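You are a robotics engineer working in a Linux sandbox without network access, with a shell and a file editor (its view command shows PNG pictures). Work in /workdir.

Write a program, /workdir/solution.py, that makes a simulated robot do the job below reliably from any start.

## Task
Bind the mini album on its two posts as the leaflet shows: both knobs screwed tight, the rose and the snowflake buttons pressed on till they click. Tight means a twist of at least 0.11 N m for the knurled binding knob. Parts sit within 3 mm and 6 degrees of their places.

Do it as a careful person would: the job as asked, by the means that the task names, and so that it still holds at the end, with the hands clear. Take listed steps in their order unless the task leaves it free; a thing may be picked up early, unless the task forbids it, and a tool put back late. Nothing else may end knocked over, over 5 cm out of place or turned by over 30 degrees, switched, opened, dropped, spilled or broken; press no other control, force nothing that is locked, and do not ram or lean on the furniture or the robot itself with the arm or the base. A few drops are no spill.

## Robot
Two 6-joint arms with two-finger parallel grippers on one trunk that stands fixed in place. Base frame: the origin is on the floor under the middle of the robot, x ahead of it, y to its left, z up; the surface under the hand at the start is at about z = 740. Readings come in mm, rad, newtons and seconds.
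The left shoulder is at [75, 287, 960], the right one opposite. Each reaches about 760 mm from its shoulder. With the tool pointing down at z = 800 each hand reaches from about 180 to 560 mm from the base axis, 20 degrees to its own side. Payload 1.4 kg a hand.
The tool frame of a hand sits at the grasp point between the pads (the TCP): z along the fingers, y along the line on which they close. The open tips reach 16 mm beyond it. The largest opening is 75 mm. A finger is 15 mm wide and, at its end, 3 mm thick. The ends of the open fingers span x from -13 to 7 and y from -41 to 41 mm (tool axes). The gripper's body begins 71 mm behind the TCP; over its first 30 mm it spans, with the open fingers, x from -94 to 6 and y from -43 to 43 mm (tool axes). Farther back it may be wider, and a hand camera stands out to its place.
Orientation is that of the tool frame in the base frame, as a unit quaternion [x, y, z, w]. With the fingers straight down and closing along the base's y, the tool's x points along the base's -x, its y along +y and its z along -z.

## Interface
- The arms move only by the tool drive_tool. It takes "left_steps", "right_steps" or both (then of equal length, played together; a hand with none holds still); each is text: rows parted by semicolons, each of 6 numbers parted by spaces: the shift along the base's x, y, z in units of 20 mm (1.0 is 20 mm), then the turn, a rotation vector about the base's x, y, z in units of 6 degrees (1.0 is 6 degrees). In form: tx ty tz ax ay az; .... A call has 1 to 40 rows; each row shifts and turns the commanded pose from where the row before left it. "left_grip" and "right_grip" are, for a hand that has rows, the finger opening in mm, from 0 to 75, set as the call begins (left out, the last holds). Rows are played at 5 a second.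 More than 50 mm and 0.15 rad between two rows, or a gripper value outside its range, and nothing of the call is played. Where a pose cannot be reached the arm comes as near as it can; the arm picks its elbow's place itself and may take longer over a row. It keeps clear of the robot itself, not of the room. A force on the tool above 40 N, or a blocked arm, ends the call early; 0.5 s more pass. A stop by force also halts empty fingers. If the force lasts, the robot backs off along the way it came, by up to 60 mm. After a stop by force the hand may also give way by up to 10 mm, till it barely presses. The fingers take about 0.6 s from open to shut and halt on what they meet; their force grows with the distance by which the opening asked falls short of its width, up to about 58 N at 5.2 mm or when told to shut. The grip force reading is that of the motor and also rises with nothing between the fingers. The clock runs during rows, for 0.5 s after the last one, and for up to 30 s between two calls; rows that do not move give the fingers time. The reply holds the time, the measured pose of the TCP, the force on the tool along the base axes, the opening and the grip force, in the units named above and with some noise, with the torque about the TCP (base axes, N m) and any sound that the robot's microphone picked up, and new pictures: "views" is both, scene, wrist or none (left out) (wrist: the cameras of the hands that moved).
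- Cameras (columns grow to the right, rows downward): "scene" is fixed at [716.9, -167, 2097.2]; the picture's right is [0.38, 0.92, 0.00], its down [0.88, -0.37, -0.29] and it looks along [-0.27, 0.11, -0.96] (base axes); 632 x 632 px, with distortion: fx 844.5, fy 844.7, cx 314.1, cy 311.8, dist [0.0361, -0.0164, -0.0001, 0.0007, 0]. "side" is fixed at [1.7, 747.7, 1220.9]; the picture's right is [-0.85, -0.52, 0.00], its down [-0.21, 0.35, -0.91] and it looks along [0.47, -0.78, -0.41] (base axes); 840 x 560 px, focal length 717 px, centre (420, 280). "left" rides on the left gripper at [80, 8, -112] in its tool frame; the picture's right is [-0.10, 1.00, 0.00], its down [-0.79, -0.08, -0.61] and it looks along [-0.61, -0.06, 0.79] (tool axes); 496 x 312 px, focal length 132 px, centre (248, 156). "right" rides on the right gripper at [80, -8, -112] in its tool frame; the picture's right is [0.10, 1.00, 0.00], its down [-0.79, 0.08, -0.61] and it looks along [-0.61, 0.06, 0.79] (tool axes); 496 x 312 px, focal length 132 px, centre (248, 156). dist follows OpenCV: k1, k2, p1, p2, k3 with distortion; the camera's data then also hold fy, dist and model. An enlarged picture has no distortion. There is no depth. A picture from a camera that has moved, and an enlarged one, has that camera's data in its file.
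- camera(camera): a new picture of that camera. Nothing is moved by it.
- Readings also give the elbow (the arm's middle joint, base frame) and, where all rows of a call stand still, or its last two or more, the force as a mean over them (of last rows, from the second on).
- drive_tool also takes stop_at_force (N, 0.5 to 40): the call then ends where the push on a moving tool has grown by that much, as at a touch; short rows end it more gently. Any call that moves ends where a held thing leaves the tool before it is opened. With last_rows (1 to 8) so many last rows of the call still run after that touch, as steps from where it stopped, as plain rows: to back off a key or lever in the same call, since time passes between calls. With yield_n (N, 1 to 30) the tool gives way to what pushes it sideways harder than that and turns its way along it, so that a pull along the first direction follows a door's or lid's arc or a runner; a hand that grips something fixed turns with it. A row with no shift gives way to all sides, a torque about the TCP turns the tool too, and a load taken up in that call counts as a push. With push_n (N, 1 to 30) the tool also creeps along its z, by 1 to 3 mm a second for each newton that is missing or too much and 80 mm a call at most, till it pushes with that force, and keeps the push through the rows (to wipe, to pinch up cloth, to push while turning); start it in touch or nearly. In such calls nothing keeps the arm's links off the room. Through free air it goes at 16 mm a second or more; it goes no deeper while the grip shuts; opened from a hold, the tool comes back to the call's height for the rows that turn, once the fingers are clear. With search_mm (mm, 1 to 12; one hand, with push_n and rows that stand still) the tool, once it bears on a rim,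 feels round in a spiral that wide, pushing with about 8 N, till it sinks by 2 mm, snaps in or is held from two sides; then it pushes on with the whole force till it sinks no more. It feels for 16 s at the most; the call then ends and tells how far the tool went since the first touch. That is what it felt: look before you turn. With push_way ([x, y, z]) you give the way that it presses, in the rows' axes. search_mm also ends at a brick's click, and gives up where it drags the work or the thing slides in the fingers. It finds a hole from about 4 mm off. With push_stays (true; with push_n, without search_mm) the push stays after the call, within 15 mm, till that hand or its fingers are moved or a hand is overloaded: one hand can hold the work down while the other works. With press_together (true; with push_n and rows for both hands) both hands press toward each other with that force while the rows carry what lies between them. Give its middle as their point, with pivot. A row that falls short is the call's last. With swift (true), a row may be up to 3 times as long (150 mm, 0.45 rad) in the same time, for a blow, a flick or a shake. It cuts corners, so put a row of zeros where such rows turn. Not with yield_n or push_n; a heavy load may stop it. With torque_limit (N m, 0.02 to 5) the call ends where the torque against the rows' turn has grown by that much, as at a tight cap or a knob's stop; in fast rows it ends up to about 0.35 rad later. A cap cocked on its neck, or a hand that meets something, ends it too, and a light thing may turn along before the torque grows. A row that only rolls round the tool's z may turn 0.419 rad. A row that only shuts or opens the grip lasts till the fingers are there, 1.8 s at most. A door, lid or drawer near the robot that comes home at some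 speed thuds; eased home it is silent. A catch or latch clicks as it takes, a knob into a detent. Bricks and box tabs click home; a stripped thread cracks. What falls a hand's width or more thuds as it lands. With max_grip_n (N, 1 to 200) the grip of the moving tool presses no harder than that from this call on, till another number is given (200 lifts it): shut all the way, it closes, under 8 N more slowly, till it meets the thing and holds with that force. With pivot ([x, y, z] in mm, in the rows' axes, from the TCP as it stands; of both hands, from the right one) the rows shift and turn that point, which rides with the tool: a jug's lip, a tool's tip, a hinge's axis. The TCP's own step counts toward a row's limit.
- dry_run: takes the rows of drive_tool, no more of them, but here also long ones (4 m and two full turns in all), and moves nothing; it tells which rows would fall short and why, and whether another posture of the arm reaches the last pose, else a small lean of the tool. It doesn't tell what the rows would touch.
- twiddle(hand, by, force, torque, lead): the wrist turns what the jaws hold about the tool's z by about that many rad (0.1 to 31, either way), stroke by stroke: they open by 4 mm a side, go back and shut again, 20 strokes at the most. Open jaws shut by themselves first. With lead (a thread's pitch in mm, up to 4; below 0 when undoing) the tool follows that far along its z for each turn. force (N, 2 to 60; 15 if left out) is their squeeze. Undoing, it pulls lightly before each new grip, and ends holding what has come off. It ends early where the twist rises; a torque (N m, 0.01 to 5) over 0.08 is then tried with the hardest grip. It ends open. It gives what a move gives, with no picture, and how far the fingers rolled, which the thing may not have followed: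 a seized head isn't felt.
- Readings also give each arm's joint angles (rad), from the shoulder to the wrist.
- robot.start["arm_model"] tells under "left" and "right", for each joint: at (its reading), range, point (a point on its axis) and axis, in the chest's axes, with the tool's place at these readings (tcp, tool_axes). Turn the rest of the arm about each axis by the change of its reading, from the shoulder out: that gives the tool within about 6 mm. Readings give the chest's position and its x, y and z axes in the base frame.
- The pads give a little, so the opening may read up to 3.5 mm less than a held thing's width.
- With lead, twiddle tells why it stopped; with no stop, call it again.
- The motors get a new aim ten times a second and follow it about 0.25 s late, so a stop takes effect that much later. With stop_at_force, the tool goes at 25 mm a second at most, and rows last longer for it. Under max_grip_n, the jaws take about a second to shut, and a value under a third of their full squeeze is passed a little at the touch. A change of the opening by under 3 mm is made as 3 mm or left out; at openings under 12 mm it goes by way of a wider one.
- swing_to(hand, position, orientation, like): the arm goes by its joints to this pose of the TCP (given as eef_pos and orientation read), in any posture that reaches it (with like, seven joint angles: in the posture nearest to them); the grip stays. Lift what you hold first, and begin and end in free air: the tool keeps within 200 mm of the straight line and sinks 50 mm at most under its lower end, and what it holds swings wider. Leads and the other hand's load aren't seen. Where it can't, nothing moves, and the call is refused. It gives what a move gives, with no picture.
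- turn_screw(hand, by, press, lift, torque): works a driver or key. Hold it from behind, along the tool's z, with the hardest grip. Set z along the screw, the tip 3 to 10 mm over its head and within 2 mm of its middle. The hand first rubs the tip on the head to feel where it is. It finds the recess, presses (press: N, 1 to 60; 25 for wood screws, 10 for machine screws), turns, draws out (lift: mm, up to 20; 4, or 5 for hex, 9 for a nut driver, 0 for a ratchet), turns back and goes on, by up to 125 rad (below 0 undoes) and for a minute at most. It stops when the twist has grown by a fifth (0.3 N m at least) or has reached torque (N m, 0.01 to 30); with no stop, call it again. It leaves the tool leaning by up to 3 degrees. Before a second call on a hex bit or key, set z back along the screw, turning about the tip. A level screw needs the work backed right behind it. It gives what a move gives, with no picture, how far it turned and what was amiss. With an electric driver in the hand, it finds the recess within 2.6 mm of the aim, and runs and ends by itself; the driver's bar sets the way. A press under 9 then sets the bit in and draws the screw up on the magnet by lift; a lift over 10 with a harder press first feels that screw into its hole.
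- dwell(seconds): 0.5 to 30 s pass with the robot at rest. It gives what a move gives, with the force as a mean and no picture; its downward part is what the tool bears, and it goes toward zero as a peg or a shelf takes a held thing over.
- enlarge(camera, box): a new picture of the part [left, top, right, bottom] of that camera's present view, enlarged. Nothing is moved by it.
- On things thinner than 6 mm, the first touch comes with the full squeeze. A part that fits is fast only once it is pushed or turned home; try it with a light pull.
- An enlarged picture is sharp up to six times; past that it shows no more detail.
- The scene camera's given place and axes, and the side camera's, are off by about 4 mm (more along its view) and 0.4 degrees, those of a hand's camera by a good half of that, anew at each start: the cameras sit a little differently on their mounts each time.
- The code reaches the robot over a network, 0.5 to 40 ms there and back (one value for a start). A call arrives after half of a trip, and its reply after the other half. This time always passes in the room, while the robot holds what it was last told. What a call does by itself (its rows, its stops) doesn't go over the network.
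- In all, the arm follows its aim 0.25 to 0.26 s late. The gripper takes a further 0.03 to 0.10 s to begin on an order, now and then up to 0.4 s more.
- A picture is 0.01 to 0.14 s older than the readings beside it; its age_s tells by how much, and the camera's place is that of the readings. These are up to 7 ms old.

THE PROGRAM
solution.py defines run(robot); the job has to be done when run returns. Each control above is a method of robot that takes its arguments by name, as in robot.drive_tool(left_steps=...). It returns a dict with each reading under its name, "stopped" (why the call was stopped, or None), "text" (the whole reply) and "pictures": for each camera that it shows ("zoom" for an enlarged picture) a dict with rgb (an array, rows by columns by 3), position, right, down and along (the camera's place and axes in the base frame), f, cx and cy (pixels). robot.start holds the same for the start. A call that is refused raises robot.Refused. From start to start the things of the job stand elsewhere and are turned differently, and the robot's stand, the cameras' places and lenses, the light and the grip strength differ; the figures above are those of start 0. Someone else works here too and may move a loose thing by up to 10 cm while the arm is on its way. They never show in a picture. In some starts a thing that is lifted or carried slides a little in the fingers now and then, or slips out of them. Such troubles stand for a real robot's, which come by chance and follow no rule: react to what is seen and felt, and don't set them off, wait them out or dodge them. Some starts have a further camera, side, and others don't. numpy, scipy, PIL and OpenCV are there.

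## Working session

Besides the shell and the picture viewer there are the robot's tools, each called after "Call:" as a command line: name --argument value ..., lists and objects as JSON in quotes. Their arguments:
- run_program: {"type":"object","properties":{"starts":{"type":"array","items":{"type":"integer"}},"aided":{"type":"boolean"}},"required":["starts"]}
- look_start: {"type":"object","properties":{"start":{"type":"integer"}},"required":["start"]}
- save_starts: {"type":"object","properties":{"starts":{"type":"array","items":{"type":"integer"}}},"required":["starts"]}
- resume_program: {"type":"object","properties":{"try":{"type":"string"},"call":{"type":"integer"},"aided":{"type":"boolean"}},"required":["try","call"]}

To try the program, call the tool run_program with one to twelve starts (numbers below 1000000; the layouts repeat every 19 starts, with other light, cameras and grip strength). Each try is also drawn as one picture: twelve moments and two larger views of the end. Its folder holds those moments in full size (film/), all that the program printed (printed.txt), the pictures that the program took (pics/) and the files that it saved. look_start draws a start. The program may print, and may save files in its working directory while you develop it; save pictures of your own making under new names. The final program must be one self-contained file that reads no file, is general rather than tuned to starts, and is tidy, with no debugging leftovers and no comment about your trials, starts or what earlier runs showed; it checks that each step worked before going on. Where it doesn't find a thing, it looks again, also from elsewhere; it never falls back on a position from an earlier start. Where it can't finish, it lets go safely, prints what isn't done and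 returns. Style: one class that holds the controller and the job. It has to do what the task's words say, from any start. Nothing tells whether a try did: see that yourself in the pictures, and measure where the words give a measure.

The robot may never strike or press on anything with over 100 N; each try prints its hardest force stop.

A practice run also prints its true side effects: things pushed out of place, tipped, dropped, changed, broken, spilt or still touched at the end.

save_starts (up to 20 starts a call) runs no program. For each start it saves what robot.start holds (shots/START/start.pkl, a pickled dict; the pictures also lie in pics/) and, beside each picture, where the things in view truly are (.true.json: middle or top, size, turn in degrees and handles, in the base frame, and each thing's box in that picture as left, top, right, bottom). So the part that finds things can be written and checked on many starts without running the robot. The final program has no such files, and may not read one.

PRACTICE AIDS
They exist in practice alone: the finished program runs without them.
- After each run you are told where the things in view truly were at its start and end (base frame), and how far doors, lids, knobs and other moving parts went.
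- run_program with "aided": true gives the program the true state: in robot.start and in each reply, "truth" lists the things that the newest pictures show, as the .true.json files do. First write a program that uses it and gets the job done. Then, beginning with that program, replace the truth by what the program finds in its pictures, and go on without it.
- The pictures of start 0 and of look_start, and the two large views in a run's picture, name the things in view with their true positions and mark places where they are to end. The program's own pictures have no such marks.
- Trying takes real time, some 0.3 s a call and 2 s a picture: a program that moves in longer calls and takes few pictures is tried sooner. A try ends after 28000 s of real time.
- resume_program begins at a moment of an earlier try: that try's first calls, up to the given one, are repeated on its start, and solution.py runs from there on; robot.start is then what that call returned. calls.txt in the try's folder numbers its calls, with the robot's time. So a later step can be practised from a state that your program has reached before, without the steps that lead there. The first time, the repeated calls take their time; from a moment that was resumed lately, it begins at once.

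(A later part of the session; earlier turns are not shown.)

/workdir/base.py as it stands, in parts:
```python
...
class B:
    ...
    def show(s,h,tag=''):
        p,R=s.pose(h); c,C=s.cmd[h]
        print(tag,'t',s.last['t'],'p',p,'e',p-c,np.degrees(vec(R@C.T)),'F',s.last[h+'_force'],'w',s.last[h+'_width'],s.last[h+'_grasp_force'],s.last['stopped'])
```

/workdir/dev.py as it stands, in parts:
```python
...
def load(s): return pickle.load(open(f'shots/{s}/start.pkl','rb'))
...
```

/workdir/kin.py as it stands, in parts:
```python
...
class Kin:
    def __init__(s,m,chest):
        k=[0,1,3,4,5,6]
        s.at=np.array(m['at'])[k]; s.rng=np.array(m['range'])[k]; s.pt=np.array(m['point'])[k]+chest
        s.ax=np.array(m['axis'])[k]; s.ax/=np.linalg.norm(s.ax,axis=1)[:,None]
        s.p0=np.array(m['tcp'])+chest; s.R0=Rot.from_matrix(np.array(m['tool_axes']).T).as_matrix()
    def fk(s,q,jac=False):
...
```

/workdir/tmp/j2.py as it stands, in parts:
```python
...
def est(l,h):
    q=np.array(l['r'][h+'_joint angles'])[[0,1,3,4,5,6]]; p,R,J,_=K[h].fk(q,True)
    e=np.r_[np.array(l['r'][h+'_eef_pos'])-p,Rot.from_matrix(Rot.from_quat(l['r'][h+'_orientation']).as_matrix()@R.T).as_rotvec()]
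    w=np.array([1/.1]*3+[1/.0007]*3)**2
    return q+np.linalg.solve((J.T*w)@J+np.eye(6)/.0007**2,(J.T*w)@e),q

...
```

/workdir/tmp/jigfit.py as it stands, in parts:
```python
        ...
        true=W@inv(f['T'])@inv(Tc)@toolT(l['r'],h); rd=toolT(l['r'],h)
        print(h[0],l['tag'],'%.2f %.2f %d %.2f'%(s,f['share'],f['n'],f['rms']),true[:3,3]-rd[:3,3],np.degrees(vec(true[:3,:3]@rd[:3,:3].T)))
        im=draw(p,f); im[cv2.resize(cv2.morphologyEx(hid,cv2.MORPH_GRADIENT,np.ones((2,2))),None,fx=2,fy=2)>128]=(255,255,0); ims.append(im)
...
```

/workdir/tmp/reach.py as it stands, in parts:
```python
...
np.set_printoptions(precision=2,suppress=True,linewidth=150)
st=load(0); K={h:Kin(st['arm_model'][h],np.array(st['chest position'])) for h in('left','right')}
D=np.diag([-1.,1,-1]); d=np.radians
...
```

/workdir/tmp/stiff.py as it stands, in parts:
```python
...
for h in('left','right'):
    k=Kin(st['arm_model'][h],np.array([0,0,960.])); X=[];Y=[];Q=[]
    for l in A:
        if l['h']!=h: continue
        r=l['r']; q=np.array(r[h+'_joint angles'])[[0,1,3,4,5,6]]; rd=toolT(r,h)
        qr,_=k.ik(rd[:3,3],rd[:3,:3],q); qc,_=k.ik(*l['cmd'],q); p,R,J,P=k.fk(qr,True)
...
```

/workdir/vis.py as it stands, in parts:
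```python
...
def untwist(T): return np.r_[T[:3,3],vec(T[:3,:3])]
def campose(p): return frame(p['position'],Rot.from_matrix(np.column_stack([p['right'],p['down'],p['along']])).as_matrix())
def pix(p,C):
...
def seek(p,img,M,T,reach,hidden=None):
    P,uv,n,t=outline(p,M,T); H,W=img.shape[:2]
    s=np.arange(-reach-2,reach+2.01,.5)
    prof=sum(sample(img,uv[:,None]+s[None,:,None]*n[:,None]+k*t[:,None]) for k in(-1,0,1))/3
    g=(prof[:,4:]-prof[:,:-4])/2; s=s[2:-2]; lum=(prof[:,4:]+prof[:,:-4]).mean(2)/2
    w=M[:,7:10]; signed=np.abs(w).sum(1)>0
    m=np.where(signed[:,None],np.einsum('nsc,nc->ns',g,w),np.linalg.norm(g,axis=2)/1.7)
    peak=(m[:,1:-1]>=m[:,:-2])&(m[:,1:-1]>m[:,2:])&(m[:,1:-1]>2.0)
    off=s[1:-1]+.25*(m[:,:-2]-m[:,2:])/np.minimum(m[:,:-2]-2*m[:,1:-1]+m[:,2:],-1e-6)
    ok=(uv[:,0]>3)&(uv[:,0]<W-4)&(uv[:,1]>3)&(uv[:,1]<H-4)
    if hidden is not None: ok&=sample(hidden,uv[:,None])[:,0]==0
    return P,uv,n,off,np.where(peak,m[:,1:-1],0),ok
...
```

```bash
mkdir -p /workdir/src && cd /workdir
cat > src/a_geom.py <<'E'
"""Binds the post-bound mini album: pages and spacers, cover, knobs, buttons and rose."""
from types import SimpleNamespace

import cv2
import numpy as np
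from scipy.spatial.transform import Rotation

# ---------------------------------------------------------------- rigid motions (mm, rad)


def rot(v):
    return cv2.Rodrigues(np.array(v, float))[0]


def rotvec(R):
    return Rotation.from_matrix(R).as_rotvec()


def frame(p=(0, 0, 0), R=None):
    T = np.eye(4)
    T[:3, 3] = p
    if R is not None:
        T[:3, :3] = R
    return T


def turn(x=0.0, y=0.0, z=0.0):
    return frame(R=rot([x, y, z]))


def inv(T):
    return frame(-T[:3, :3].T @ T[:3, 3], T[:3, :3].T)


def put(T, points):
    return np.asarray(points, float) @ T[:3, :3].T + T[:3, 3]


def twist(x):
    return frame(x[:3], rot(x[3:]))


def untwist(T):
    return np.r_[T[:3, 3], rotvec(T[:3, :3])]


def gap(A, B):
    """Shift and turn, in the outer axes, that take pose A to pose B."""
    return np.r_[B[:3, 3] - A[:3, 3], rotvec(B[:3, :3] @ A[:3, :3].T)]


def moved(T, x):
    return frame(T[:3, 3] + x[:3], rot(x[3:]) @ T[:3, :3])


def raised(T, height):
    return frame((0, 0, height)) @ T


def heading(T):
    return np.arctan2(T[1, 0] - T[0, 1], T[0, 0] + T[1, 1])


def lying(x, y, z, yaw=0.0):
    return frame((x, y, z), rot([0, 0, yaw]))


def tilt(T):
    return np.arccos(np.clip(T[2, 2], -1, 1))


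def skew(v):
    return np.array([[0, -v[2], v[1]], [v[2], 0, -v[0]], [-v[1], v[0], 0]])


def size(v):
    return float(np.linalg.norm(v))


E
cat > src/b_pic.py <<'E'
# ---------------------------------------------------------------- pictures


def camera_pose(pic):
    axes = np.column_stack([pic['right'], pic['down'], pic['along']])
    return frame(pic['position'], Rotation.from_matrix(axes).as_matrix())


def pixels(pic, points):
    """Where points given in the camera's frame lie in the picture's array."""
    depth = np.maximum(points[..., 2], 1e-3)
    x, y = points[..., 0] / depth, points[..., 1] / depth
    if pic.get('dist') is not None:
        k1, k2, p1, p2, k3 = pic['dist']
        r = np.minimum(x * x + y * y, 1.5)
        g = 1 + k1 * r + k2 * r * r + k3 * r ** 3
        x, y = x * g + 2 * p1 * x * y + p2 * (r + 2 * x * x), y * g + p1 * (r + 2 * y * y) + 2 * p2 * x * y
    return np.stack([pic['cx'] - .5 + pic['f'] * x, pic['cy'] - .5 + pic.get('fy', pic['f']) * y], -1)


def sample(image, uv):
    uv = uv.astype(np.float32)
    return cv2.remap(image, uv[..., 0], uv[..., 1], cv2.INTER_LINEAR, borderMode=cv2.BORDER_REPLICATE)


def in_picture(pic, uv, border=0):
    rows, cols = pic['rgb'].shape[:2]
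    return ((uv > border) & (uv < np.array([cols, rows]) - 1 - border)).all(-1)


def shade(pic, solids, grow=2):
    """Mask of what convex solids (corner points in the camera's frame) hide."""
    mask = np.zeros(pic['rgb'].shape[:2], np.uint8)
    for corners in solids:
        uv = np.rint(np.clip(pixels(pic, corners), -5e3, 5e3)).astype(np.int32)
        cv2.fillConvexPoly(mask, cv2.convexHull(uv), 255)
    return cv2.dilate(mask, np.ones((2 * grow + 1,) * 2, np.uint8))


def block(x0, x1, y0, y1, z0, z1):
    return np.array([(x, y, z) for x in (x0, x1) for y in (y0, y1) for z in (z0, z1)], float)


# ---------------------------------------------------------------- edge models
# A model has one row for each point on an edge: its place (3), the level outward normal (2), how far
# the visible edge drops where its side faces the camera, a signed radius for the flank of an upright
# rod, the change of colour outwards (3; zeros stand for any change) and a weight.

ANY, LIGHTER, BLUER, YELLOWER = (0, 0, 0), (.33, .33, .33), (-.7, 0, .7), (.7, 0, -.7)


def edge(a, b, z, drop=0, change=ANY, weight=1, step=2.5):
    a, b = np.array(a, float), np.array(b, float)
    count = max(2, int(size(b - a) / step))
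    t = (b - a) / size(b - a)
    places = a + np.outer((np.arange(count) + .5) / count, b - a)
    return np.array([[*p, z, t[1], -t[0], drop, 0, *change, weight] for p in places])


def chain(corners, z, cut=1, **how):
    """Edges along a counter-clockwise line of corners, leaving out `cut` at each corner."""
    rows = []
    for a, b in zip(np.array(corners, float), np.array(corners[1:], float)):
        t = (b - a) / size(b - a)
        rows.append(edge(a + cut * t, b - cut * t, z, **how))
    return np.vstack(rows)


def rectangle(x0, x1, y0, y1, z, **how):
    return chain([(x0, y0), (x1, y0), (x1, y1), (x0, y1), (x0, y0)], z, **how)


def ring(x, y, z, radius, count=16, drop=0, change=ANY, weight=1):
    angles = np.arange(count) * 2 * np.pi / count
    return np.array([[x + radius * c, y + radius * s, z, c, s, drop, 0, *change, weight]
                     for c, s in zip(np.cos(angles), np.sin(angles))])


def rod(x, y, z0, z1, radius, change=ANY, weight=1, step=2):
    return np.array([[x, y, z, 0, 0, 0, side * radius, *change, weight]
                     for z in np.arange(z0, z1, step) for side in (1, -1)])


def contour(model, eye):
    """Places, normals and tangents of a model's edges as seen from `eye`."""
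    places, zero = model[:, :3].copy(), np.zeros(len(model))
    normals, tangents = np.c_[model[:, 3:5], zero], np.c_[-model[:, 4], model[:, 3], zero]
    sight = eye - places
    places[:, 2] -= model[:, 5] * ((sight * normals).sum(1) > 0)
    flank = model[:, 6] != 0
    across = np.c_[-sight[flank, 1], sight[flank, 0], zero[flank]]
    across /= np.linalg.norm(across, axis=1)[:, None]
    places[flank] += across * model[flank, 6:7]
    normals[flank], tangents[flank] = across * np.sign(model[flank, 6:7]), (0, 0, 1)
    return places, normals, tangents


def outline(pic, model, T):
    places, normals, tangents = contour(model, inv(T)[:3, 3])
    uv = pixels(pic, put(T, places))
    t = pixels(pic, put(T, places + .1 * tangents)) - uv
    t /= np.linalg.norm(t, axis=1)[:, None] + 1e-12
    n = np.c_[t[:, 1], -t[:, 0]]
    n *= np.sign(((pixels(pic, put(T, places + .1 * normals)) - uv) * n).sum(1))[:, None]
    return places, uv, n, t


def edges_near(image, model, uv, n, t, reach):
    """Offsets and strengths of the picture's edges along each model point's normal."""
    s = np.arange(-reach - 2, reach + 2.01, .5)
    line = uv[:, None] + s[None, :, None] * n[:, None]
    profile = sum(sample(image, line + k * t[:, None]) for k in (-1, 0, 1)) / 3
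    slope = (profile[:, 4:] - profile[:, :-4]) / 2
    change = model[:, 7:10]
    m = np.where(change.any(1)[:, None], np.einsum('nsc,nc->ns', slope, change), np.linalg.norm(slope, axis=2) / 1.7)
    before, here, after = m[:, :-2], m[:, 1:-1], m[:, 2:]
    peak = (here >= before) & (here > after) & (here > 2)
    offsets = s[3:-3] + .25 * (before - after) / np.minimum(before - 2 * here + after, -1e-6)
    return offsets, np.where(peak, here, 0)


def fit_edges(pic, model, T, prior=None, reaches=(8, 5, 3, 2, 2), hidden=None, mean=None):
    """Refines the pose T (in the camera's frame) of an edge model; `prior` is the information on `mean`."""
    image = cv2.GaussianBlur(pic['rgb'].astype(np.float32), (0, 0), .6)
    prior = np.diag([1e-3] * 3 + [10] * 3) if prior is None else prior
    mean, each = T if mean is None else mean, np.arange(len(model))
    for reach in reaches:
        places, uv, n, t = outline(pic, model, T)
        offsets, strength = edges_near(image, model, uv, n, t, reach)
        visible = in_picture(pic, uv, 3)
        if hidden is not None:
            visible &= sample(hidden, uv[:, None])[:, 0] == 0
        J = np.stack([((pixels(pic, put(T @ twist(e * h), places)) - uv) * n).sum(1) / h
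                      for e, h in zip(np.eye(6), [.01] * 3 + [1e-4] * 3)], 1)
        scale, x, x0 = max(.45, reach / 4), np.zeros(6), untwist(inv(T) @ mean)
        for _ in range(6):
            d = offsets - (J @ x)[:, None]
            best = np.argmax(np.sqrt(strength) / (1 + (d / (2 * scale)) ** 2), 1)
            r, m = d[each, best], strength[each, best]
            w = visible * model[:, 10] * m / (m + 6) / (1 + (r / scale) ** 2) ** 2 / (2 * scale) ** 2
            info = (J.T * w) @ J
            x = x + np.linalg.solve(info + prior, (J.T * w) @ r + prior @ (x0 - x))
        T = T @ twist(x)
    good = visible & (m > 0) & (np.abs(r) < 1)
    return SimpleNamespace(T=T, info=info, share=good.sum() / max(visible.sum(), 1), count=int(good.sum()),
                           uv=uv, n=n, r=r, J=J, visible=visible, good=good)


def rectify(pic, T, half, step):
    """Picture places of a square grid in the plane z = 0 of T (in the camera's frame)."""
    x, y = np.meshgrid(*[np.arange(-half, half + 1e-6, step)] * 2, indexing='ij')
    return pixels(pic, put(T, np.stack([x, y, 0 * x], -1)))


def search_edges(pic, model, T, z, span, yaws, step=1.0, hidden=None):
    """Best match of a model shifted by up to `span` and turned by `yaws` in its own level plane."""
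    model, eye = model[model[:, 6] == 0], inv(T)[:3, 3]
    places, normals, _ = contour(model, eye)
    places = eye + (places - eye) * ((z - eye[2]) / (places[:, 2] - eye[2]))[:, None]
    radius = np.ceil(np.linalg.norm(places[:, :2], axis=1).max() / step + 2) * step
    span = np.ceil(span / step) * step
    uv = rectify(pic, T @ frame((0, 0, z)), radius + span, step)
    visible = in_picture(pic, uv)
    if hidden is not None:
        visible &= sample(hidden, uv) == 0
    image = cv2.GaussianBlur(sample(pic['rgb'].astype(np.float32), uv), (0, 0), .8)
    gx, gy = cv2.Sobel(image, -1, 0, 1) / 8, cv2.Sobel(image, -1, 1, 0) / 8
    field = np.dstack([(gx * gx - gy * gy).sum(2), 2 * (gx * gy).sum(2)])
    field *= (visible / ((gx * gx + gy * gy).sum(2) + 60))[..., None]
    field = cv2.GaussianBlur(field, (0, 0), .8)
    best = (-9, T)
    for yaw in yaws:
        cells = np.rint(((places @ rot([0, 0, yaw]).T)[:, :2] + radius) / step).astype(int)
        angle = 2 * (np.arctan2(normals[:, 1], normals[:, 0]) + yaw)
        template = np.zeros((int(round(2 * radius / step)) + 1,) * 2 + (2,), np.float32)
        np.add.at(template, tuple(cells.T), np.c_[np.cos(angle), np.sin(angle)] * model[:, 10:])
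        score = cv2.matchTemplate(field, template, cv2.TM_CCORR) / model[:, 10].sum()
        i, j = np.unravel_index(score.argmax(), score.shape)
        if score[i, j] > best[0]:
            best = (score[i, j], T @ lying(i * step - span, j * step - span, 0, yaw))
    return best


E
cat > src/c_parts.py <<'E'
# ---------------------------------------------------------------- the things of the job
# Each part's frame has its origin under its middle, x towards the bound edge and y along it.

TABLE, RAILS = 740.0, 752.0
POSTS = np.array([(20.45, 36, 44.5), (20.45, -36, 44.5)])
TABS = {'purple': -40, 'teal': -20, 'white': 0, 'red': 20, 'green': 40}


def jig_model(stack=0.0):
    rows = [rectangle(-49.8, 49.8, -79.9, 79.9, -2, cut=4, drop=8.6, change=BLUER, weight=.4)]
    for s in (1, -1):
        bracket = s * np.array([(31.5, 40), (37.15, 40), (37.15, 63.55), (-37.15, 63.55), (-37.15, 40), (-31.5, 40)])
        rows += [chain(bracket, 2.9, cut=.7, drop=2.9, change=LIGHTER, step=2),
                 edge((30.65 * s, -38 * s), (30.65 * s, 38 * s), 2, change=YELLOWER),
                 rod(20.45, 36 * s, stack + 6, 38, 2.2, change=BLUER) if stack < 30 else np.zeros((0, 11)),
                 ring(0, 71.9 * s, -.8, 3.25, change=YELLOWER)]
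    return np.vstack(rows)


def sheet_model(kind):
    if kind == 'spacer':
        return np.vstack([rectangle(-8, 8, -55, 55, 4, cut=2, drop=4, step=2)]
                         + [ring(0, y, 4, 2.9) for y in (36, -36)])
    rows = [ring(17, y, 2, 2.9) for y in (36, -36)]
    if kind == 'cover':
        return np.vstack(rows + [rectangle(-25, 25, -55, 55, 2, cut=4, drop=2)])
    y = TABS[kind]
    rim = chain([(-25, -55), (25, -55), (25, 55), (-25, 55), (-25, -55)], 2, cut=4, drop=2)
    rim = rim[(rim[:, 0] > -24) | (np.abs(rim[:, 1] - y) > 11)]
    tab = edge((-32, y + 7), (-32, y - 7), 2, drop=2, step=2)
    return np.vstack(rows + [rim, tab, rectangle(-22, 4, -45, 45, 6, drop=4, weight=.5)])


FINGER = np.array([(x, y, z) for x, z, thick in ((7, 16.5, 3), (-7, 16.5, 3), (8, -10, 9), (-33, -10, 9), (12, -72, 32),
                                                 (-95, -72, 32), (-60, -38, 20)) for y in (0, thick)], float)

# ---------------------------------------------------------------- the arms

JOINTS = [0, 1, 3, 4, 5, 6]
FRICTION = np.array([6, 14, 11, 11, 8, 8]) / 1000
PLAY = np.array([2.7, 1.4, 1.1, .4, 1.2, .3]) / 1000
# Doubt about what the readings hide: the stand, joint zeros, sag, play, the tool's seat, and a local rest.
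DOUBT = np.r_[[8] * 3, [.008] * 3, [.05] * 6, [.02] * 6, [.001] * 6, [1.5] * 3, [.004] * 3, .5, .5, .6, [.0015] * 3]
FINGERS_DOWN = np.diag([-1., 1, -1, 1])


E
cat > src/d_arm.py <<'E'
class AlbumBinder:
    """Controller and job. The world frame is the base frame as the scene camera sees it."""

    def __init__(self, robot):
        self.robot = robot
        self.reading = robot.start
        self.left, self.right = self.new_arm('left', 1), self.new_arm('right', -1)
        self.jig = None

    # ------------------------------------------------------------ kinematics

    def new_arm(self, name, side):
        start = self.robot.start
        model, chest = start['arm_model'][name], frame(start['chest position'])
        axes = np.array(model['axis'])[JOINTS]
        tool_axes = Rotation.from_matrix(np.array(model['tool_axes']).T).as_matrix()
        arm = SimpleNamespace(
            name=name, side=side, zero=np.array(model['at'])[JOINTS], range=np.array(model['range'])[JOINTS],
            points=put(chest, np.array(model['point'])[JOINTS]), axes=axes / np.linalg.norm(axes, axis=1)[:, None],
            home=chest @ frame(model['tcp'], tool_axes), play=np.zeros(6), way=np.zeros(6), grip=75.0,
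            hidden=np.r_[np.zeros(18), -PLAY, np.zeros(12)], doubt=np.diag(DOUBT ** 2), looked_from=None,
            lag=np.c_[np.zeros(6), FRICTION, np.zeros(6)], lag_doubt=np.array([np.diag([.008, .002, .008]) ** 2] * 6))
        arm.q, arm.command = arm.zero.copy(), arm.home.copy()
        arm.read_mount = inv(arm.home) @ camera_pose(start['pictures'][name])
        arm.mount, arm.picture = arm.read_mount.copy(), start['pictures'][name]
        return arm

    @staticmethod
    def linkage(arm, q):
        """Tool pose that the motors read at q, its Jacobian, and the lever of the hand's weight on each joint."""
        R, t, axes, points = np.eye(3), np.zeros(3), np.zeros((6, 3)), np.zeros((6, 3))
        for i in range(6):
            axes[i], points[i] = R @ arm.axes[i], R @ arm.points[i] + t
            R = R @ rot(arm.axes[i] * (q[i] - arm.zero[i]))
            t = points[i] - R @ arm.points[i]
        T = frame(t, R) @ arm.home
        lever = np.cross(axes, put(T, (-44, 0, -140)) - points)[:, 2] / 400
        return T, np.vstack([np.cross(axes, T[:3, 3] - points).T, axes.T]), lever

    def true_tool(self, arm, q, play):
        """Where the tool truly is at motor angles q, with the Jacobians by q and by the hidden errors."""
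        stand, zero, sag, slack, seat, rest = arm.hidden.reshape(6, 6)
        lever = self.linkage(arm, q)[2]
        T, J, _ = self.linkage(arm, q + zero + sag * lever + slack * play)
        swing = T[:3, 3] - arm.points[0]
        T = moved(T @ twist(seat + rest), np.r_[stand[:3] + np.cross(stand[3:], swing), stand[3:]])
        by_stand, by_seat = np.eye(6), np.kron(np.eye(2), T[:3, :3])
        by_stand[:3, 3:] = -skew(swing)
        return T, J, np.hstack([by_stand, J, J * lever, J * play, by_seat, by_seat])

    def tool(self, arm):
        return self.true_tool(arm, arm.q, arm.play)[0]

    def solve(self, arm, target, q, play=None):
        """Motor angles near q for a true pose, or for a read pose if no play is given; and the miss in mm."""
        weight = np.array([1, 1, 1, 200, 200, 200.])
        for _ in range(40):
            T, J = (self.linkage(arm, q) if play is None else self.true_tool(arm, q, play))[:2]
            error, J = gap(T, target) * weight, J * weight[:, None]
            if size(error) < .02:
                break
            step = np.linalg.solve(J.T @ J + (4 + 3 * size(error)) * np.eye(6), J.T @ error)
            q = np.clip(q + step / max(1, np.abs(step).max() / .4), arm.range[:, 0] + .03, arm.range[:, 1] - .03)
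        return q, size(error)

    def note_joints(self, arm, read_pose, near):
        q = self.solve(arm, read_pose, near)[0]
        change = q - arm.q
        arm.play = np.clip(arm.play + np.where(np.abs(change) > .001, change, 0) / .0027, -1, 1)
        arm.q = q

    def note(self, reply):
        self.reading = reply
        for arm in (self.left, self.right):
            R = Rotation.from_quat(reply[arm.name + '_orientation']).as_matrix()
            self.note_joints(arm, frame(reply[arm.name + '_eef_pos'], R), np.array(reply[arm.name + '_joint angles'])[JOINTS])
        return reply

    def read(self, arm, what):
        return np.array(self.reading[f'{arm.name}_{what}'])

    # ------------------------------------------------------------ motion

    def send(self, arm, commands, grip=None, **options):
        """Plays commanded motor angles, five a second."""
        rows, last = [], arm.command
        for q in commands:
            T = self.linkage(arm, q)[0]
            step = gap(last, T)
            count = int(max(size(step[:3]) / 48, size(step[3:]) / .145)) + 1
            rows += [np.r_[step[:3] / 20, np.degrees(step[3:]) / 6] / count] * count
            last = T
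        if grip is not None:
            arm.grip = options[arm.name + '_grip'] = float(np.clip(grip, 0, 75))
        for first in range(0, len(rows), 40):
            options[arm.name + '_steps'] = ';'.join(' '.join(f'{v:.6f}' for v in row) for row in rows[first:first + 40])
            reply = self.note(self.robot.drive_tool(**options))
            if reply['stopped']:
                arm.command = self.linkage(arm, arm.q)[0]
                return reply['stopped']
        arm.command = last
        return None

    def lead(self, arm, q, way):
        """How far the command must lie ahead of q, against friction and weight, when the joints move that way."""
        return (arm.lag * np.c_[np.ones(6), way, self.linkage(arm, q)[2]]).sum(1)

    def learn_lag(self, arm, command, way):
        features = np.c_[np.ones(6), way, self.linkage(arm, arm.q)[2]]
        for j in np.flatnonzero(np.abs(way) == 1):
            f, P = features[j], arm.lag_doubt[j] + np.diag([.0007 ** 2, 0, 0])
            gain = P @ f / (f @ P @ f + .003 ** 2)
            arm.lag[j] += gain * np.clip(command[j] - arm.q[j] - arm.lag[j] @ f, -.012, .012)
            arm.lag_doubt[j] = P - np.outer(gain, f @ P)

    def follow(self, arm, poses, grip=None, free=True, **options):
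        """Leads the tool through true poses, one each fifth of a second."""
        q, way, commands, went = arm.q, arm.way, [], np.zeros(6)
        for T in poses:
            ahead = self.solve(arm, T, q, way)[0]
            way = np.clip(way + (ahead - q) / .004, -1, 1)
            went = np.where(went * (ahead - q) < 0, 0, went) + ahead - q
            q = ahead
            commands.append(q + self.lead(arm, q, way))
        stopped = self.send(arm, commands + commands[-1:], grip, **options)
        arm.way = way
        if free and not stopped:
            self.learn_lag(arm, commands[-1], np.where(np.abs(went) > .025, way, 0))
        return stopped

    def glide(self, arm, *targets, speed=200, **options):
        """Straight moves through the targets, eased at both ends."""
        corners = [self.tool(arm), *targets]
        legs = [gap(a, b) for a, b in zip(corners, corners[1:])]
        ends = np.cumsum([0] + [max(size(leg[:3]), 250 * size(leg[3:]), 1e-3) for leg in legs])
        count = int(ends[-1] / speed * 5 * 1.4) + 4
        poses = []
        for t in np.arange(1, count + 1) / count:
            s = ends[-1] * t * t * (3 - 2 * t)
            i = min(np.searchsorted(ends, s, 'right'), len(legs)) - 1
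            poses.append(moved(corners[i], legs[i] * (s - ends[i]) / (ends[i + 1] - ends[i])))
        return self.follow(arm, poses, **options)

    def hold_still(self, arm, rows=1, **options):
        command = self.solve(arm, arm.command, arm.q)[0]
        return self.send(arm, [command] * rows, **options)

    def land(self, arm, q, way, trim):
        """Backs every joint off and eases all of them onto q together, so that they stick there repeatably."""
        command = q + self.lead(arm, q, way) + trim
        back = way * (2 * arm.lag[:, 1] + .014)
        stopped = self.send(arm, [command - back * share for share in (1, 1, .6, .3, .12, .04, 0, 0)])
        arm.way, arm.play = way.copy(), way.copy()
        return stopped

    # ------------------------------------------------------------ looking with a hand camera

    def zoom(self, arm, points, margin=8):
        """Enlarged picture of the hand camera around points given in its frame."""
        uv = pixels(arm.picture, np.asarray(points))
        full = np.array(arm.picture['rgb'].shape[1::-1])
        half = full / 2 * np.clip(((np.ptp(uv, axis=0) + 2 * margin) / full).max(), 1 / 6, 1)
        middle = np.clip((uv.min(0) + uv.max(0)) / 2, half, full - half)
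        box = [int(round(v)) for v in (*(middle - half), *(middle + half))]
        pic = self.robot.enlarge(camera=arm.name, box=box)['pictures']['zoom']
        self.note_joints(arm, camera_pose(pic) @ inv(arm.read_mount), arm.q)
        return pic

    def camera(self, arm):
        return self.tool(arm) @ arm.mount

    def finger_solids(self, arm):
        width = float(self.read(arm, 'width'))
        return [put(inv(arm.mount), (FINGER + (0, width / 2, 0)) * (1, side, 1)) for side in (1, -1)]

    def age_calibration(self, arm):
        """The local rest of the calibration holds only near the place where it was seen."""
        here = self.linkage(arm, arm.q)[0]
        way = gap(here, here if arm.looked_from is None else arm.looked_from)
        keep = np.r_[np.ones(30), [np.exp(-(3 + size(way[:3]) + 200 * size(way[3:])) / 80)] * 6]
        arm.hidden *= keep
        arm.doubt = arm.doubt * np.outer(keep, keep) + np.diag((1 - keep ** 2) * DOUBT ** 2)
        arm.looked_from = here

    def sight_jacobian(self, arm, seen):
        """World pose of a thing seen at `seen`, and how the hidden errors move it in its own axes."""
        T, _, H = self.true_tool(arm, arm.q, arm.play)
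        world = T @ arm.mount @ seen
        carry = np.eye(6)
        carry[:3, 3:] = -skew(world[:3, 3] - T[:3, 3])
        return world, np.kron(np.eye(2), world[:3, :3].T) @ carry @ H

    def calibrate(self, arm, fit, known, free=()):
        """Corrects the hidden errors by a thing seen whose pose is known, but for the `free` components."""
        noise = np.linalg.inv(fit.info + 1e-6 * np.eye(6)) + np.diag([.1] * 3 + [.0008] * 3) ** 2
        used = [i for i in range(6) if i not in free]
        before = arm.hidden.copy()
        for _ in range(3):
            world, H = self.sight_jacobian(arm, fit.T)
            target = lying(*world[:2, 3], known[2, 3], heading(world)) if free else known
            H = H[used]
            gain = arm.doubt @ H.T @ np.linalg.inv(H @ arm.doubt @ H.T + noise[np.ix_(used, used)])
            arm.hidden = before + gain @ (untwist(inv(world) @ target)[used] + H @ (arm.hidden - before))
        arm.doubt = arm.doubt - gain @ H @ arm.doubt

E
cat > build.py <<'E'
import glob
open('/workdir/album.py','w').write(''.join(open(f).read() for f in sorted(glob.glob('/workdir/src/*.py'))))
E
cat > dbg.py <<'E'
import numpy as np, cv2, pickle, os
np.set_printoptions(precision=2,suppress=True,linewidth=190)
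def save(path,im): cv2.imwrite(path,np.ascontiguousarray(im[...,::-1]))
def draw(p,fits,k=2,hidden=None):
    im=cv2.resize(p['rgb'],None,fx=k,fy=k,interpolation=cv2.INTER_CUBIC)
    if hidden is not None: im[cv2.resize(cv2.morphologyEx(hidden,cv2.MORPH_GRADIENT,np.ones((2,2))),None,fx=k,fy=k)>160]=(255,255,0)
    for f in fits:
        for uv,ok,g in zip(f.uv,f.visible,f.good):
            if ok: cv2.circle(im,tuple(np.rint(((uv+.5)*k-.5)*8).astype(int).tolist()),6,(0,255,0) if g else (255,0,0),-1,cv2.LINE_AA,3)
    return im
def dump(name,obj):
    with open(name,'ab') as f: pickle.dump(obj,f)
def undump(name):
    out=[]
    with open(name,'rb') as f:
        while True:
            try: out.append(pickle.load(f))
            except EOFError: return out
def sixd(x): return np.r_[x[:3],np.degrees(x[3:])]
E
python build.py && cat > solution.py <<'E'
import sys; sys.path.insert(0,'/workdir')
from album import *
from dbg import *
import copy
rad=np.radians
JIG={0:(490,-50),1:(540,-100),2:(490,50),3:(440,0),4:(440,0),5:(440,0),6:(440,-100),7:(540,0),8:(440,50),9:(440,50),10:(440,-100),11:(490,-50),12:(440,0),13:(490,50),14:(440,-100),15:(490,50),16:(440,-50),17:(490,50),18:(440,0)}
def grasp(side,alpha,beta=0):
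    return turn(y=-beta)@turn(x=-alpha*side)@turn(z=-side*np.pi/2)@FINGERS_DOWN@frame((0,0,-12))
class Dev(AlbumBinder):
    n=0
    def rec(s,tag,arm,pic,fits=(),hidden=None,**kw):
        s.n+=1; save(f'd{s.n:03d}_{tag}.png',draw(pic,fits,hidden=hidden))
        a=copy.copy(arm); a.picture=None
        dump('log.pkl',dict(tag=tag,arm=copy.deepcopy(a),pic=pic,fits=fits,hidden=hidden,tool=s.tool(arm),width=float(s.read(arm,'width')),**kw))
    def show(s,arm,tag,T=None):
        print(tag,'t=%.1f'%s.reading['t'],'err',sixd(gap(T,s.tool(arm))) if T is not None else '','F',s.read(arm,'force'),'w',s.read(arm,'width'),s.read(arm,'grasp_force'),s.reading['stopped'] or '',flush=True)
    def look_jig(s,arm,first=False,solids=(),pts=None,stack=0):
        s.age_calibration(arm); M=jig_model(stack)
        T=inv(s.camera(arm))@s.jig
        pic=s.zoom(arm,put(T,block(-50,50,-80,80,0,0)) if pts is None else pts,25 if first else 6); T=inv(s.camera(arm))@s.jig; T0=T
        hid=shade(pic,s.finger_solids(arm)+list(solids))
        if first: T=search_edges(pic,M,T,2,35,rad(np.arange(-8,8.1,2)),hidden=hid)[1]
        f=fit_edges(pic,M,T,hidden=hid,reaches=(10,8,5,3,2,2))
        print('jig',arm.name,'%.2f %d'%(f.share,f.count),sixd(untwist(inv(T0)@f.T)))
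        if f.share>.55: s.calibrate(arm,f,s.jig)
        s.rec('jig',arm,pic,[f],hid); return pic
    def job(s,start):
        s.jig=lying(*JIG[start%19],752)
        tr=s.robot.start['truth']
        L,R=s.left,s.right
        for a in (L,R):
            s.glide(a,frame((230,330*a.side,930))@grasp(a.side,rad(15)))
        for a,kind,name in((L,'purple','purple album page'),(R,'spacer','spacer strip')):
            t=min([t for t in tr if t['name']==name],key=lambda t:t['centre'][0])
            for i,(dx,dy,dz,al,yaw) in enumerate([(-30,55,85,15,0),(-50,70,70,0,15),(0,50,60,30,-10)]):
                T=s.jig@lying(dx,dy*a.side,dz,rad(yaw))@grasp(a.side,rad(al)); s.glide(a,T); s.show(a,'cal',T); s.look_jig(a,i<2)
            M=sheet_model(kind); P=lying(*t['centre'][:2],752,rad(t['yaw']+90))@frame((0 if kind=='spacer' else 3.5,0,0))
            G=frame((0,0,0))@grasp(a.side,rad(20)); w=16 if kind=='spacer' else 50
            for hgt in(45,20):
                T=raised(P,hgt)@G
                s.glide(a,*([raised(P,90)@G] if hgt>30 else []),T,grip=w+22); s.show(a,'hover',T)
                s.age_calibration(a)
                pic=s.zoom(a,put(inv(s.camera(a))@P,block(-32,25,-55,55,0,0)),14 if hgt>30 else 5); T0=inv(s.camera(a))@P; hid=shade(pic,s.finger_solids(a))
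                sc,T1=search_edges(pic,M,T0,2,15,rad(np.arange(-6,6.1,2)),hidden=hid)
                f=fit_edges(pic,M,T1,hidden=hid); print(kind,'%.2f %.2f %d'%(sc,f.share,f.count),sixd(untwist(inv(T0)@f.T)))
                s.calibrate(a,f,P,(0,1,5)); W=s.camera(a)@f.T; P=lying(*W[:2,3],752,heading(W)); s.rec(kind,a,pic,[f],hid,P=P)
            T=P@G; s.glide(a,T,speed=60,grip=w+14); s.show(a,'down',T)
            s.hold_still(a,3,grip=0,max_grip_n=20); s.show(a,'shut',T); print(s.reading['text'][:600])
            held=inv(s.tool(a))@P
            s.glide(a,raised(T,70),speed=120); s.show(a,'up',raised(T,70))
            T0=inv(a.mount)@held
            pic=s.zoom(a,put(T0,block(-32,25,-55,55,0,0)),8); hid=shade(pic,s.finger_solids(a))
            sc,T1=search_edges(pic,M,T0,2,10,rad(np.arange(-6,6.1,2)),hidden=hid)
            f=fit_edges(pic,M,T1,hidden=hid); print('held','%.2f %.2f %d'%(sc,f.share,f.count),sixd(untwist(inv(T0)@f.T))); s.rec('held',a,pic,[f],hid)
            held=a.mount@f.T
            seat=s.jig@frame((20.45-(0 if kind=='spacer' else 17),0,0))
            T=raised(seat,44.5+14)@inv(held); s.glide(a,raised(T,15),T); s.show(a,'over',T)
            sol=[put(inv(a.mount)@held,block(-w/2-(7 if w>20 else 0),w/2,-55,55,0,4))]
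            pts=np.vstack(sol+[put(inv(s.camera(a))@s.jig,block(-50,50,-40,80,0,0)*(1,a.side,1))])
            s.look_jig(a,solids=sol,pts=pts)
            J=s.true_tool(a,a.q,a.play)[1]; way=np.sign(np.linalg.solve(J,[0,0,-1,0,0,0])); trim=np.zeros(6)
            for k in range(2):
                T=raised(seat,44.5+4)@inv(held)
                for i in range(5):
                    q=s.solve(a,T,a.q,way)[0]; s.land(a,q,way,trim); e=gap(T,s.tool(a)); print('  land',sixd(e),(a.q-q)*1e3)
                    trim+=(q-a.q)*(.8 if i+k==0 else .4)
                    if size(e[:2])+36*abs(e[5])<.6: break
                pic=s.look_jig(a,solids=sol,pts=pts); hid=shade(pic,s.finger_solids(a))
                f=fit_edges(pic,M,inv(a.mount)@held,hidden=hid,reaches=(3,2,2)); print('held','%.2f %d'%(f.share,f.count),sixd(untwist(inv(inv(a.mount)@held)@f.T))); s.rec('held',a,pic,[f],hid)
                print('rel',sixd(untwist(inv(seat)@s.tool(a)@held)))
            for z in(38,12):
                T=raised(seat,z)@inv(held); s.glide(a,T,speed=30,free=False); s.show(a,'insert',T)
                pic=s.zoom(a,pts); hid=shade(pic,s.finger_solids(a))
                f=fit_edges(pic,M,inv(a.mount)@held,hidden=hid); print('held','%.2f %d'%(f.share,f.count),sixd(untwist(inv(inv(a.mount)@held)@f.T))); s.rec('ins',a,pic,[f],hid)
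            s.hold_still(a,2,grip=w+10); s.show(a,'open',T); print(s.reading['text'][:600])
            s.glide(a,raised(T,60)); s.look_jig(a)
            s.glide(a,frame((230,330*a.side,930))@grasp(a.side,rad(15)),grip=75)
def run(robot):
    Dev(robot).job(int(os.getcwd().split('start')[-1]))
E
python -c "import solution"
```

```text
(no output)
```

Call:
run_program --starts '[0,3]' --aided true

```text
start 0: the program ran to its end; ended at 129 s after 72 calls; force stops 0; side effects: none; picture: runs/008_start0/film.png
truly, at the start (base frame, mm): purple album page middle [407.0, 263.0, 755.0], turned -84.0 degrees; spacer strip middle [403.0, -206.0, 754.0], turned -110.0 degrees; teal album page middle [500.0, 128.0, 755.0], turned -89.0 degrees; spacer strip middle [446.0, -223.0, 754.0], turned -113.0 degrees; white album page middle [328.0, 116.0, 755.0], turned -85.0 degrees; spacer strip middle [489.0, -240.0, 754.0], turned -111.0 degrees; red album page middle [493.0, 270.0, 755.0], turned -87.0 degrees; spacer strip middle [532.0, -256.0, 754.0], turned -109.0 degrees; green album page middle [322.0, 256.0, 755.0], turned -83.0 degrees; spacer strip middle [574.0, -273.0, 754.0], turned -112.0 degrees; album front cover middle [417.0, 122.0, 756.0], turned -88.0 degrees; knurled binding knob middle [327.0, -149.0, 747.0], turned -83.0 degrees; knurled binding knob middle [343.0, -311.0, 747.0], turned -51.0 degrees; paper rose middle [405.0, -123.0, 747.0], turned -93.0 degrees; snowflake button middle [616.0, -42.0, 744.0], turned -57.0 degrees; snowflake button middle [399.0, -69.0, 744.0], turned -17.0 degrees
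truly, at the end (base frame, mm): purple album page middle [548.0, -49.0, 748.0], turned -90.0 degrees; spacer strip middle [499.0, -54.0, 763.0], turned -90.0 degrees; teal album page middle [500.0, 128.0, 755.0], turned -89.0 degrees; spacer strip middle [446.0, -223.0, 754.0], turned -113.0 degrees; white album page middle [328.0, 116.0, 755.0], turned -85.0 degrees; spacer strip middle [489.0, -240.0, 754.0], turned -111.0 degrees; red album page middle [493.0, 270.0, 755.0], turned -87.0 degrees; spacer strip middle [532.0, -256.0, 754.0], turned -109.0 degrees; green album page middle [321.0, 256.0, 755.0], turned -83.0 degrees; spacer strip middle [574.0, -273.0, 754.0], turned -112.0 degrees; album front cover middle [417.0, 122.0, 756.0], turned -88.0 degrees; knurled binding knob middle [327.0, -149.0, 747.0], turned -83.0 degrees; knurled binding knob middle [343.0, -311.0, 747.0], turned -51.0 degrees; paper rose middle [405.0, -123.0, 747.0], turned -93.0 degrees; snowflake button middle [616.0, -42.0, 744.0], turned -57.0 degrees; snowflake button middle [399.0, -69.0, 744.0], turned -17.0 degrees
tion: [-0.559, 0.813, 0.114, 0.113]
right_force: [-1.5, 0.4, 0.6]
right_mean force: [-0.5, 0.31, 0.63]
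right_moment: [0.02, -0.08, 0.0]
right_width: 15.1
right_grasp_force: 16.3
right_joint angles: [0.204, 0.576, 0.0
up t=95.2 err [ 0.9  -0.4   0.16  0.    0.2  -0.25] F [ 0.8  0.3 -1.2] w 15.1 16.5 
held 0.41 0.97 96 [ 1.42  1.65  0.08  0.32 -0.07 -0.01]
over t=98.2 err [ 2.26  1.31  1.55  0.26 -0.6   0.02] F [-6.1 -3.3 -0.6] w 15.1 16.4 
jig right 0.81 273 [-1.21  0.75 -0.76 -0.24  0.28  0.02]
  land [ 1.07  0.24  1.37  0.26 -0.46 -0.03] [ -0.69  -8.36  11.22 -12.05  -0.56   0.  ]
  land [ 1.37  0.25  1.98  0.09 -0.1  -0.22] [ -0.95   2.82 -13.13   7.14  -0.21   3.06]
  land [-0.02  0.06  0.17 -0.06 -0.1  -0.22] [ 0.76 -2.57  4.29 -4.09  2.44  4.52]
jig right 0.79 263 [-0.04  0.38  0.13 -0.09  0.05 -0.  ]
held 1.00 88 [ 0.03 -0.15 -0.06 -0.19  0.16 -0.14]
rel [-2.15 -0.49 47.42 -0.19  0.11 -0.15]
  land [ 1.38  0.44  1.34  0.01 -0.24  0.09] [ 0.13  2.47 -9.98  4.15  1.5  -1.78]
  land [-1.3   0.25 -0.95 -0.07  0.18  0.  ] [ 1.47 -0.87  5.34 -1.5  -0.17  1.47]
  land [ 1.49 -0.08  1.56  0.17 -0.22 -0.06] [-1.76 -0.15 -5.57  1.16 -1.03 -0.46]
  land [-0.7   0.14 -0.85 -0.07  0.15  0.16] [ 0.85  2.21 -1.04  2.46 -0.36 -2.12]
  land [-1.19 -0.76 -1.83 -0.23  0.02 -0.03] [ 0.84 -4.24 15.17 -9.06  3.54  0.9 ]
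jig right 0.79 255 [-0.03 -0.25  0.03 -0.15  0.01 -0.  ]
held 0.99 87 [ 0.03 -0.16 -0.05 -0.22  0.61 -0.22]
rel [-3.63 -1.15 45.71 -0.37  0.29  0.05]
insert t=118.3 err [ 0.38  1.87  6.95  0.22 -0.1  -0.06] F [-1.8 -1.4  2.1] w 15.1 16.4 
held 1.00 89 [ 0.14 -0.31  0.05 -0.15 -1.81 -0.14]
insert t=121.5 err [ 0.65  1.56 31.01  0.63 -0.66 -0.15] F [-3.3 -1.2 11.4] w 15.1 16.2 
held 0.99 87 [ 0.02 -0.17 -0.08 -0.41 -1.01 -0.09]
open t=122.8 err [ 0.29  1.02  5.84  0.29 -0.05 -0.07] F [-1.2 -0.6  1.5] w 26.2 0.1 
t: 122.8
left_eef_pos: [235.4, 320.7, 936.5]
left_orientation: [0.735, 0.661, -0.13, 0.082]
left_force: [-0.5, 0.4, -0.1]
left_mean force: [0.05, -0.19, -0.6]
left_moment: [-0.01, -0.05, -0.01]
left_width: 75.0
left_grasp_force: 0.0
left_joint angles: [-0.147, -0.281, 0.0, 2.22, 1.333, 1.292, -1.841]
left_elbow: [7.1, 292.3, 1214.0]
right_eef_pos: [506.9, -67.1, 780.3]
right_orientation: [-0.694, 0.7, 0.136, 0.095]
right_force: [-1.2, -0.6, 1.5]
right_mean force: [-0.93, -0.36, 3.05]
right_moment: [-0.01, 0.05, -0.02]
right_width: 26.2
right_grasp_force: 0.1
right_joint angles: [0.45, 1.094, 0
jig right 0.65 288 [ 1.67  0.44  1.02 -0.15  0.39  0.12]

start 3: the program ran to its end; ended at 114 s after 67 calls; force stops 0; side effects: none; picture: runs/008_start3/film.png
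truly, at the start (base frame, mm): purple album page middle [402.0, 284.0, 755.0], turned -85.0 degrees; spacer strip middle [309.0, -213.0, 754.0], turned -79.0 degrees; teal album page middle [505.0, 152.0, 755.0], turned -93.0 degrees; spacer strip middle [354.0, -204.0, 754.0], turned -82.0 degrees; white album page middle [333.0, 150.0, 755.0], turned -89.0 degrees; spacer strip middle [400.0, -196.0, 754.0], turned -80.0 degrees; red album page middle [488.0, 288.0, 755.0], turned -88.0 degrees; spacer strip middle [445.0, -188.0, 754.0], turned -78.0 degrees; green album page middle [316.0, 280.0, 755.0], turned -84.0 degrees; spacer strip middle [490.0, -179.0, 754.0], turned -81.0 degrees; album front cover middle [422.0, 151.0, 756.0], turned -92.0 degrees; knurled binding knob middle [549.0, -297.0, 747.0], turned 147.0 degrees; knurled binding knob middle [263.0, -90.0, 747.0], turned 63.0 degrees; paper rose middle [317.0, 59.0, 747.0], turned 142.0 degrees; snowflake button middle [550.0, -91.0, 744.0], turned -45.0 degrees; snowflake button middle [310.0, -81.0, 744.0], turned 43.0 degrees
truly, at the end (base frame, mm): purple album page middle [424.0, 3.0, 759.0], turned -89.0 degrees; spacer strip middle [449.0, -3.0, 766.0], turned -90.0 degrees; teal album page middle [505.0, 152.0, 755.0], turned -93.0 degrees; spacer strip middle [357.0, -204.0, 754.0], turned -82.0 degrees; white album page middle [333.0, 150.0, 755.0], turned -89.0 degrees; spacer strip middle [402.0, -195.0, 754.0], turned -79.0 degrees; red album page middle [488.0, 288.0, 755.0], turned -88.0 degrees; spacer strip middle [447.0, -187.0, 754.0], turned -78.0 degrees; green album page middle [316.0, 280.0, 755.0], turned -84.0 degrees; spacer strip middle [492.0, -179.0, 754.0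], turned -81.0 degrees; album front cover middle [422.0, 151.0, 756.0], turned -92.0 degrees; knurled binding knob middle [549.0, -297.0, 747.0], turned 147.0 degrees; knurled binding knob middle [263.0, -90.0, 747.0], turned 63.0 degrees; paper rose middle [317.0, 59.0, 747.0], turned 142.0 degrees; snowflake button middle [550.0, -91.0, 744.0], turned -45.0 degrees; snowflake button middle [310.0, -81.0, 744.0], turned 43.0 degrees
mean force: [0.13, -0.35, 1.21]
right_moment: [-0.04, 0.07, -0.01]
right_width: 15.7
right_grasp_force: 16.4
right_joint angles: [0.255, 0.347
up t=77.6 err [-0.73  0.17 -0.57 -0.17  0.29  0.22] F [-0.6  1.4 -1.2] w 15.7 15.6 
held 0.43 0.94 93 [-1.82 -0.24 -0.13  0.11 -1.1   0.07]
over t=81.2 err [-2.33 -0.79  0.19 -0.28 -0.02 -0.07] F [-2.4 -1.2  0.8] w 15.7 16.4 
jig right 0.93 333 [ 0.38  1.59 -1.56  0.29  1.08 -0.05]
  land [-0.94  0.23  0.05 -0.06 -0.06  0.09] [ 1.96 -3.34  5.92 -2.94  1.48  0.13]
  land [-1.83 -1.08 -0.77  0.02  0.32  0.33] [-0.93 -2.91  8.52  0.67 -4.6  -6.28]
  land [ 1.61 -0.48  0.03  0.17 -0.11 -0.09] [-3.17  1.35 -2.31 -1.88 -1.7  -1.35]
  land [ 1.03  0.52  0.25  0.   -0.13 -0.01] [ 0.11  2.91 -6.49  1.73  1.22 -0.03]
  land [ 0.24 -1.08  0.31 -0.24 -0.2  -0.01] [-0.21 -2.97  3.96 -1.23  5.33 -1.02]
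jig right 0.85 285 [ 0.21 -0.04  0.46 -0.13  0.33  0.27]
held 0.97 90 [ 0.19 -0.26  0.29 -0.02 -0.78 -0.11]
rel [-1.59  0.23 48.55 -0.29 -0.18 -0.05]
  land [ 1.89 -0.91  0.57  0.01 -0.18 -0.05] [-3.13  1.44 -4.96  1.69  1.29 -2.61]
  land [-0.55 -1.62 -3.45  0.01  0.16 -0.15] [ -2.63   0.29  13.68 -11.79  -1.67   0.33]
  land [-1.25  0.71  1.05 -0.   -0.07  0.22] [ 2.88 -5.08  5.17 -0.84  0.58 -1.08]
  land [-0.19  0.4   1.31  0.19  0.1   0.24] [-0.4  -0.96 -3.33  5.09 -4.37 -4.12]
jig right 0.90 310 [-0.42 -0.16 -0.73  0.22 -0.36 -0.03]
held 0.98 94 [ 0.11 -0.17  0.33  0.2  -0.31 -0.05]
rel [-1.88  2.01 50.23  0.15  0.19  0.23]
insert t=103.5 err [-1.87 -1.12  5.87 -0.08  0.43  0.35] F [-0.8  0.1  5.6] w 15.7 16.1 
held 1.00 91 [ 0.02 -0.8   0.61 -0.07  1.18  0.04]
insert t=106.6 err [-1.31 -0.7  30.24  0.21  0.04 -0.  ] F [-1.6 -1.3 12.6] w 15.4 15.3 
held 0.96 86 [ 0.09 -0.43  0.51 -0.28 -0.21  0.19]
open t=107.9 err [-0.91 -0.13  4.37  0.14  0.17 -0.06] F [0.5 0.7 1. ] w 25.5 0.0 
t: 107.9
left_eef_pos: [238.7, 322.3, 947.6]
left_orientation: [0.727, 0.674, -0.056, 0.12]
left_force: [0.9, 0.4, 0.6]
left_mean force: [0.64, -0.47, 0.2]
left_moment: [-0.03, 0.03, -0.01]
left_width: 75.1
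left_grasp_force: 0.1
left_joint angles: [-0.131, -0.44, 0.0, 2.276, 1.258, 1.309, -1.772]
left_elbow: [-32.1, 288.0, 1199.1]
right_eef_pos: [453.6, -2.9, 777.8]
right_orientation: [-0.68, 0.705, 0.163, 0.12]
right_force: [0.5, 0.7, 1.0]
right_mean force: [-0.09, 0.06, 3.79]
right_moment: [-0.01, 0.11, 0.0]
right_width: 25.5
right_grasp_force: 0.0
right_joint angles: [0.592, 0.97, 0.0, 1.20
jig right 0.70 307 [ 0.57 -0.94  1.68  0.21 -0.25  0.02]
```

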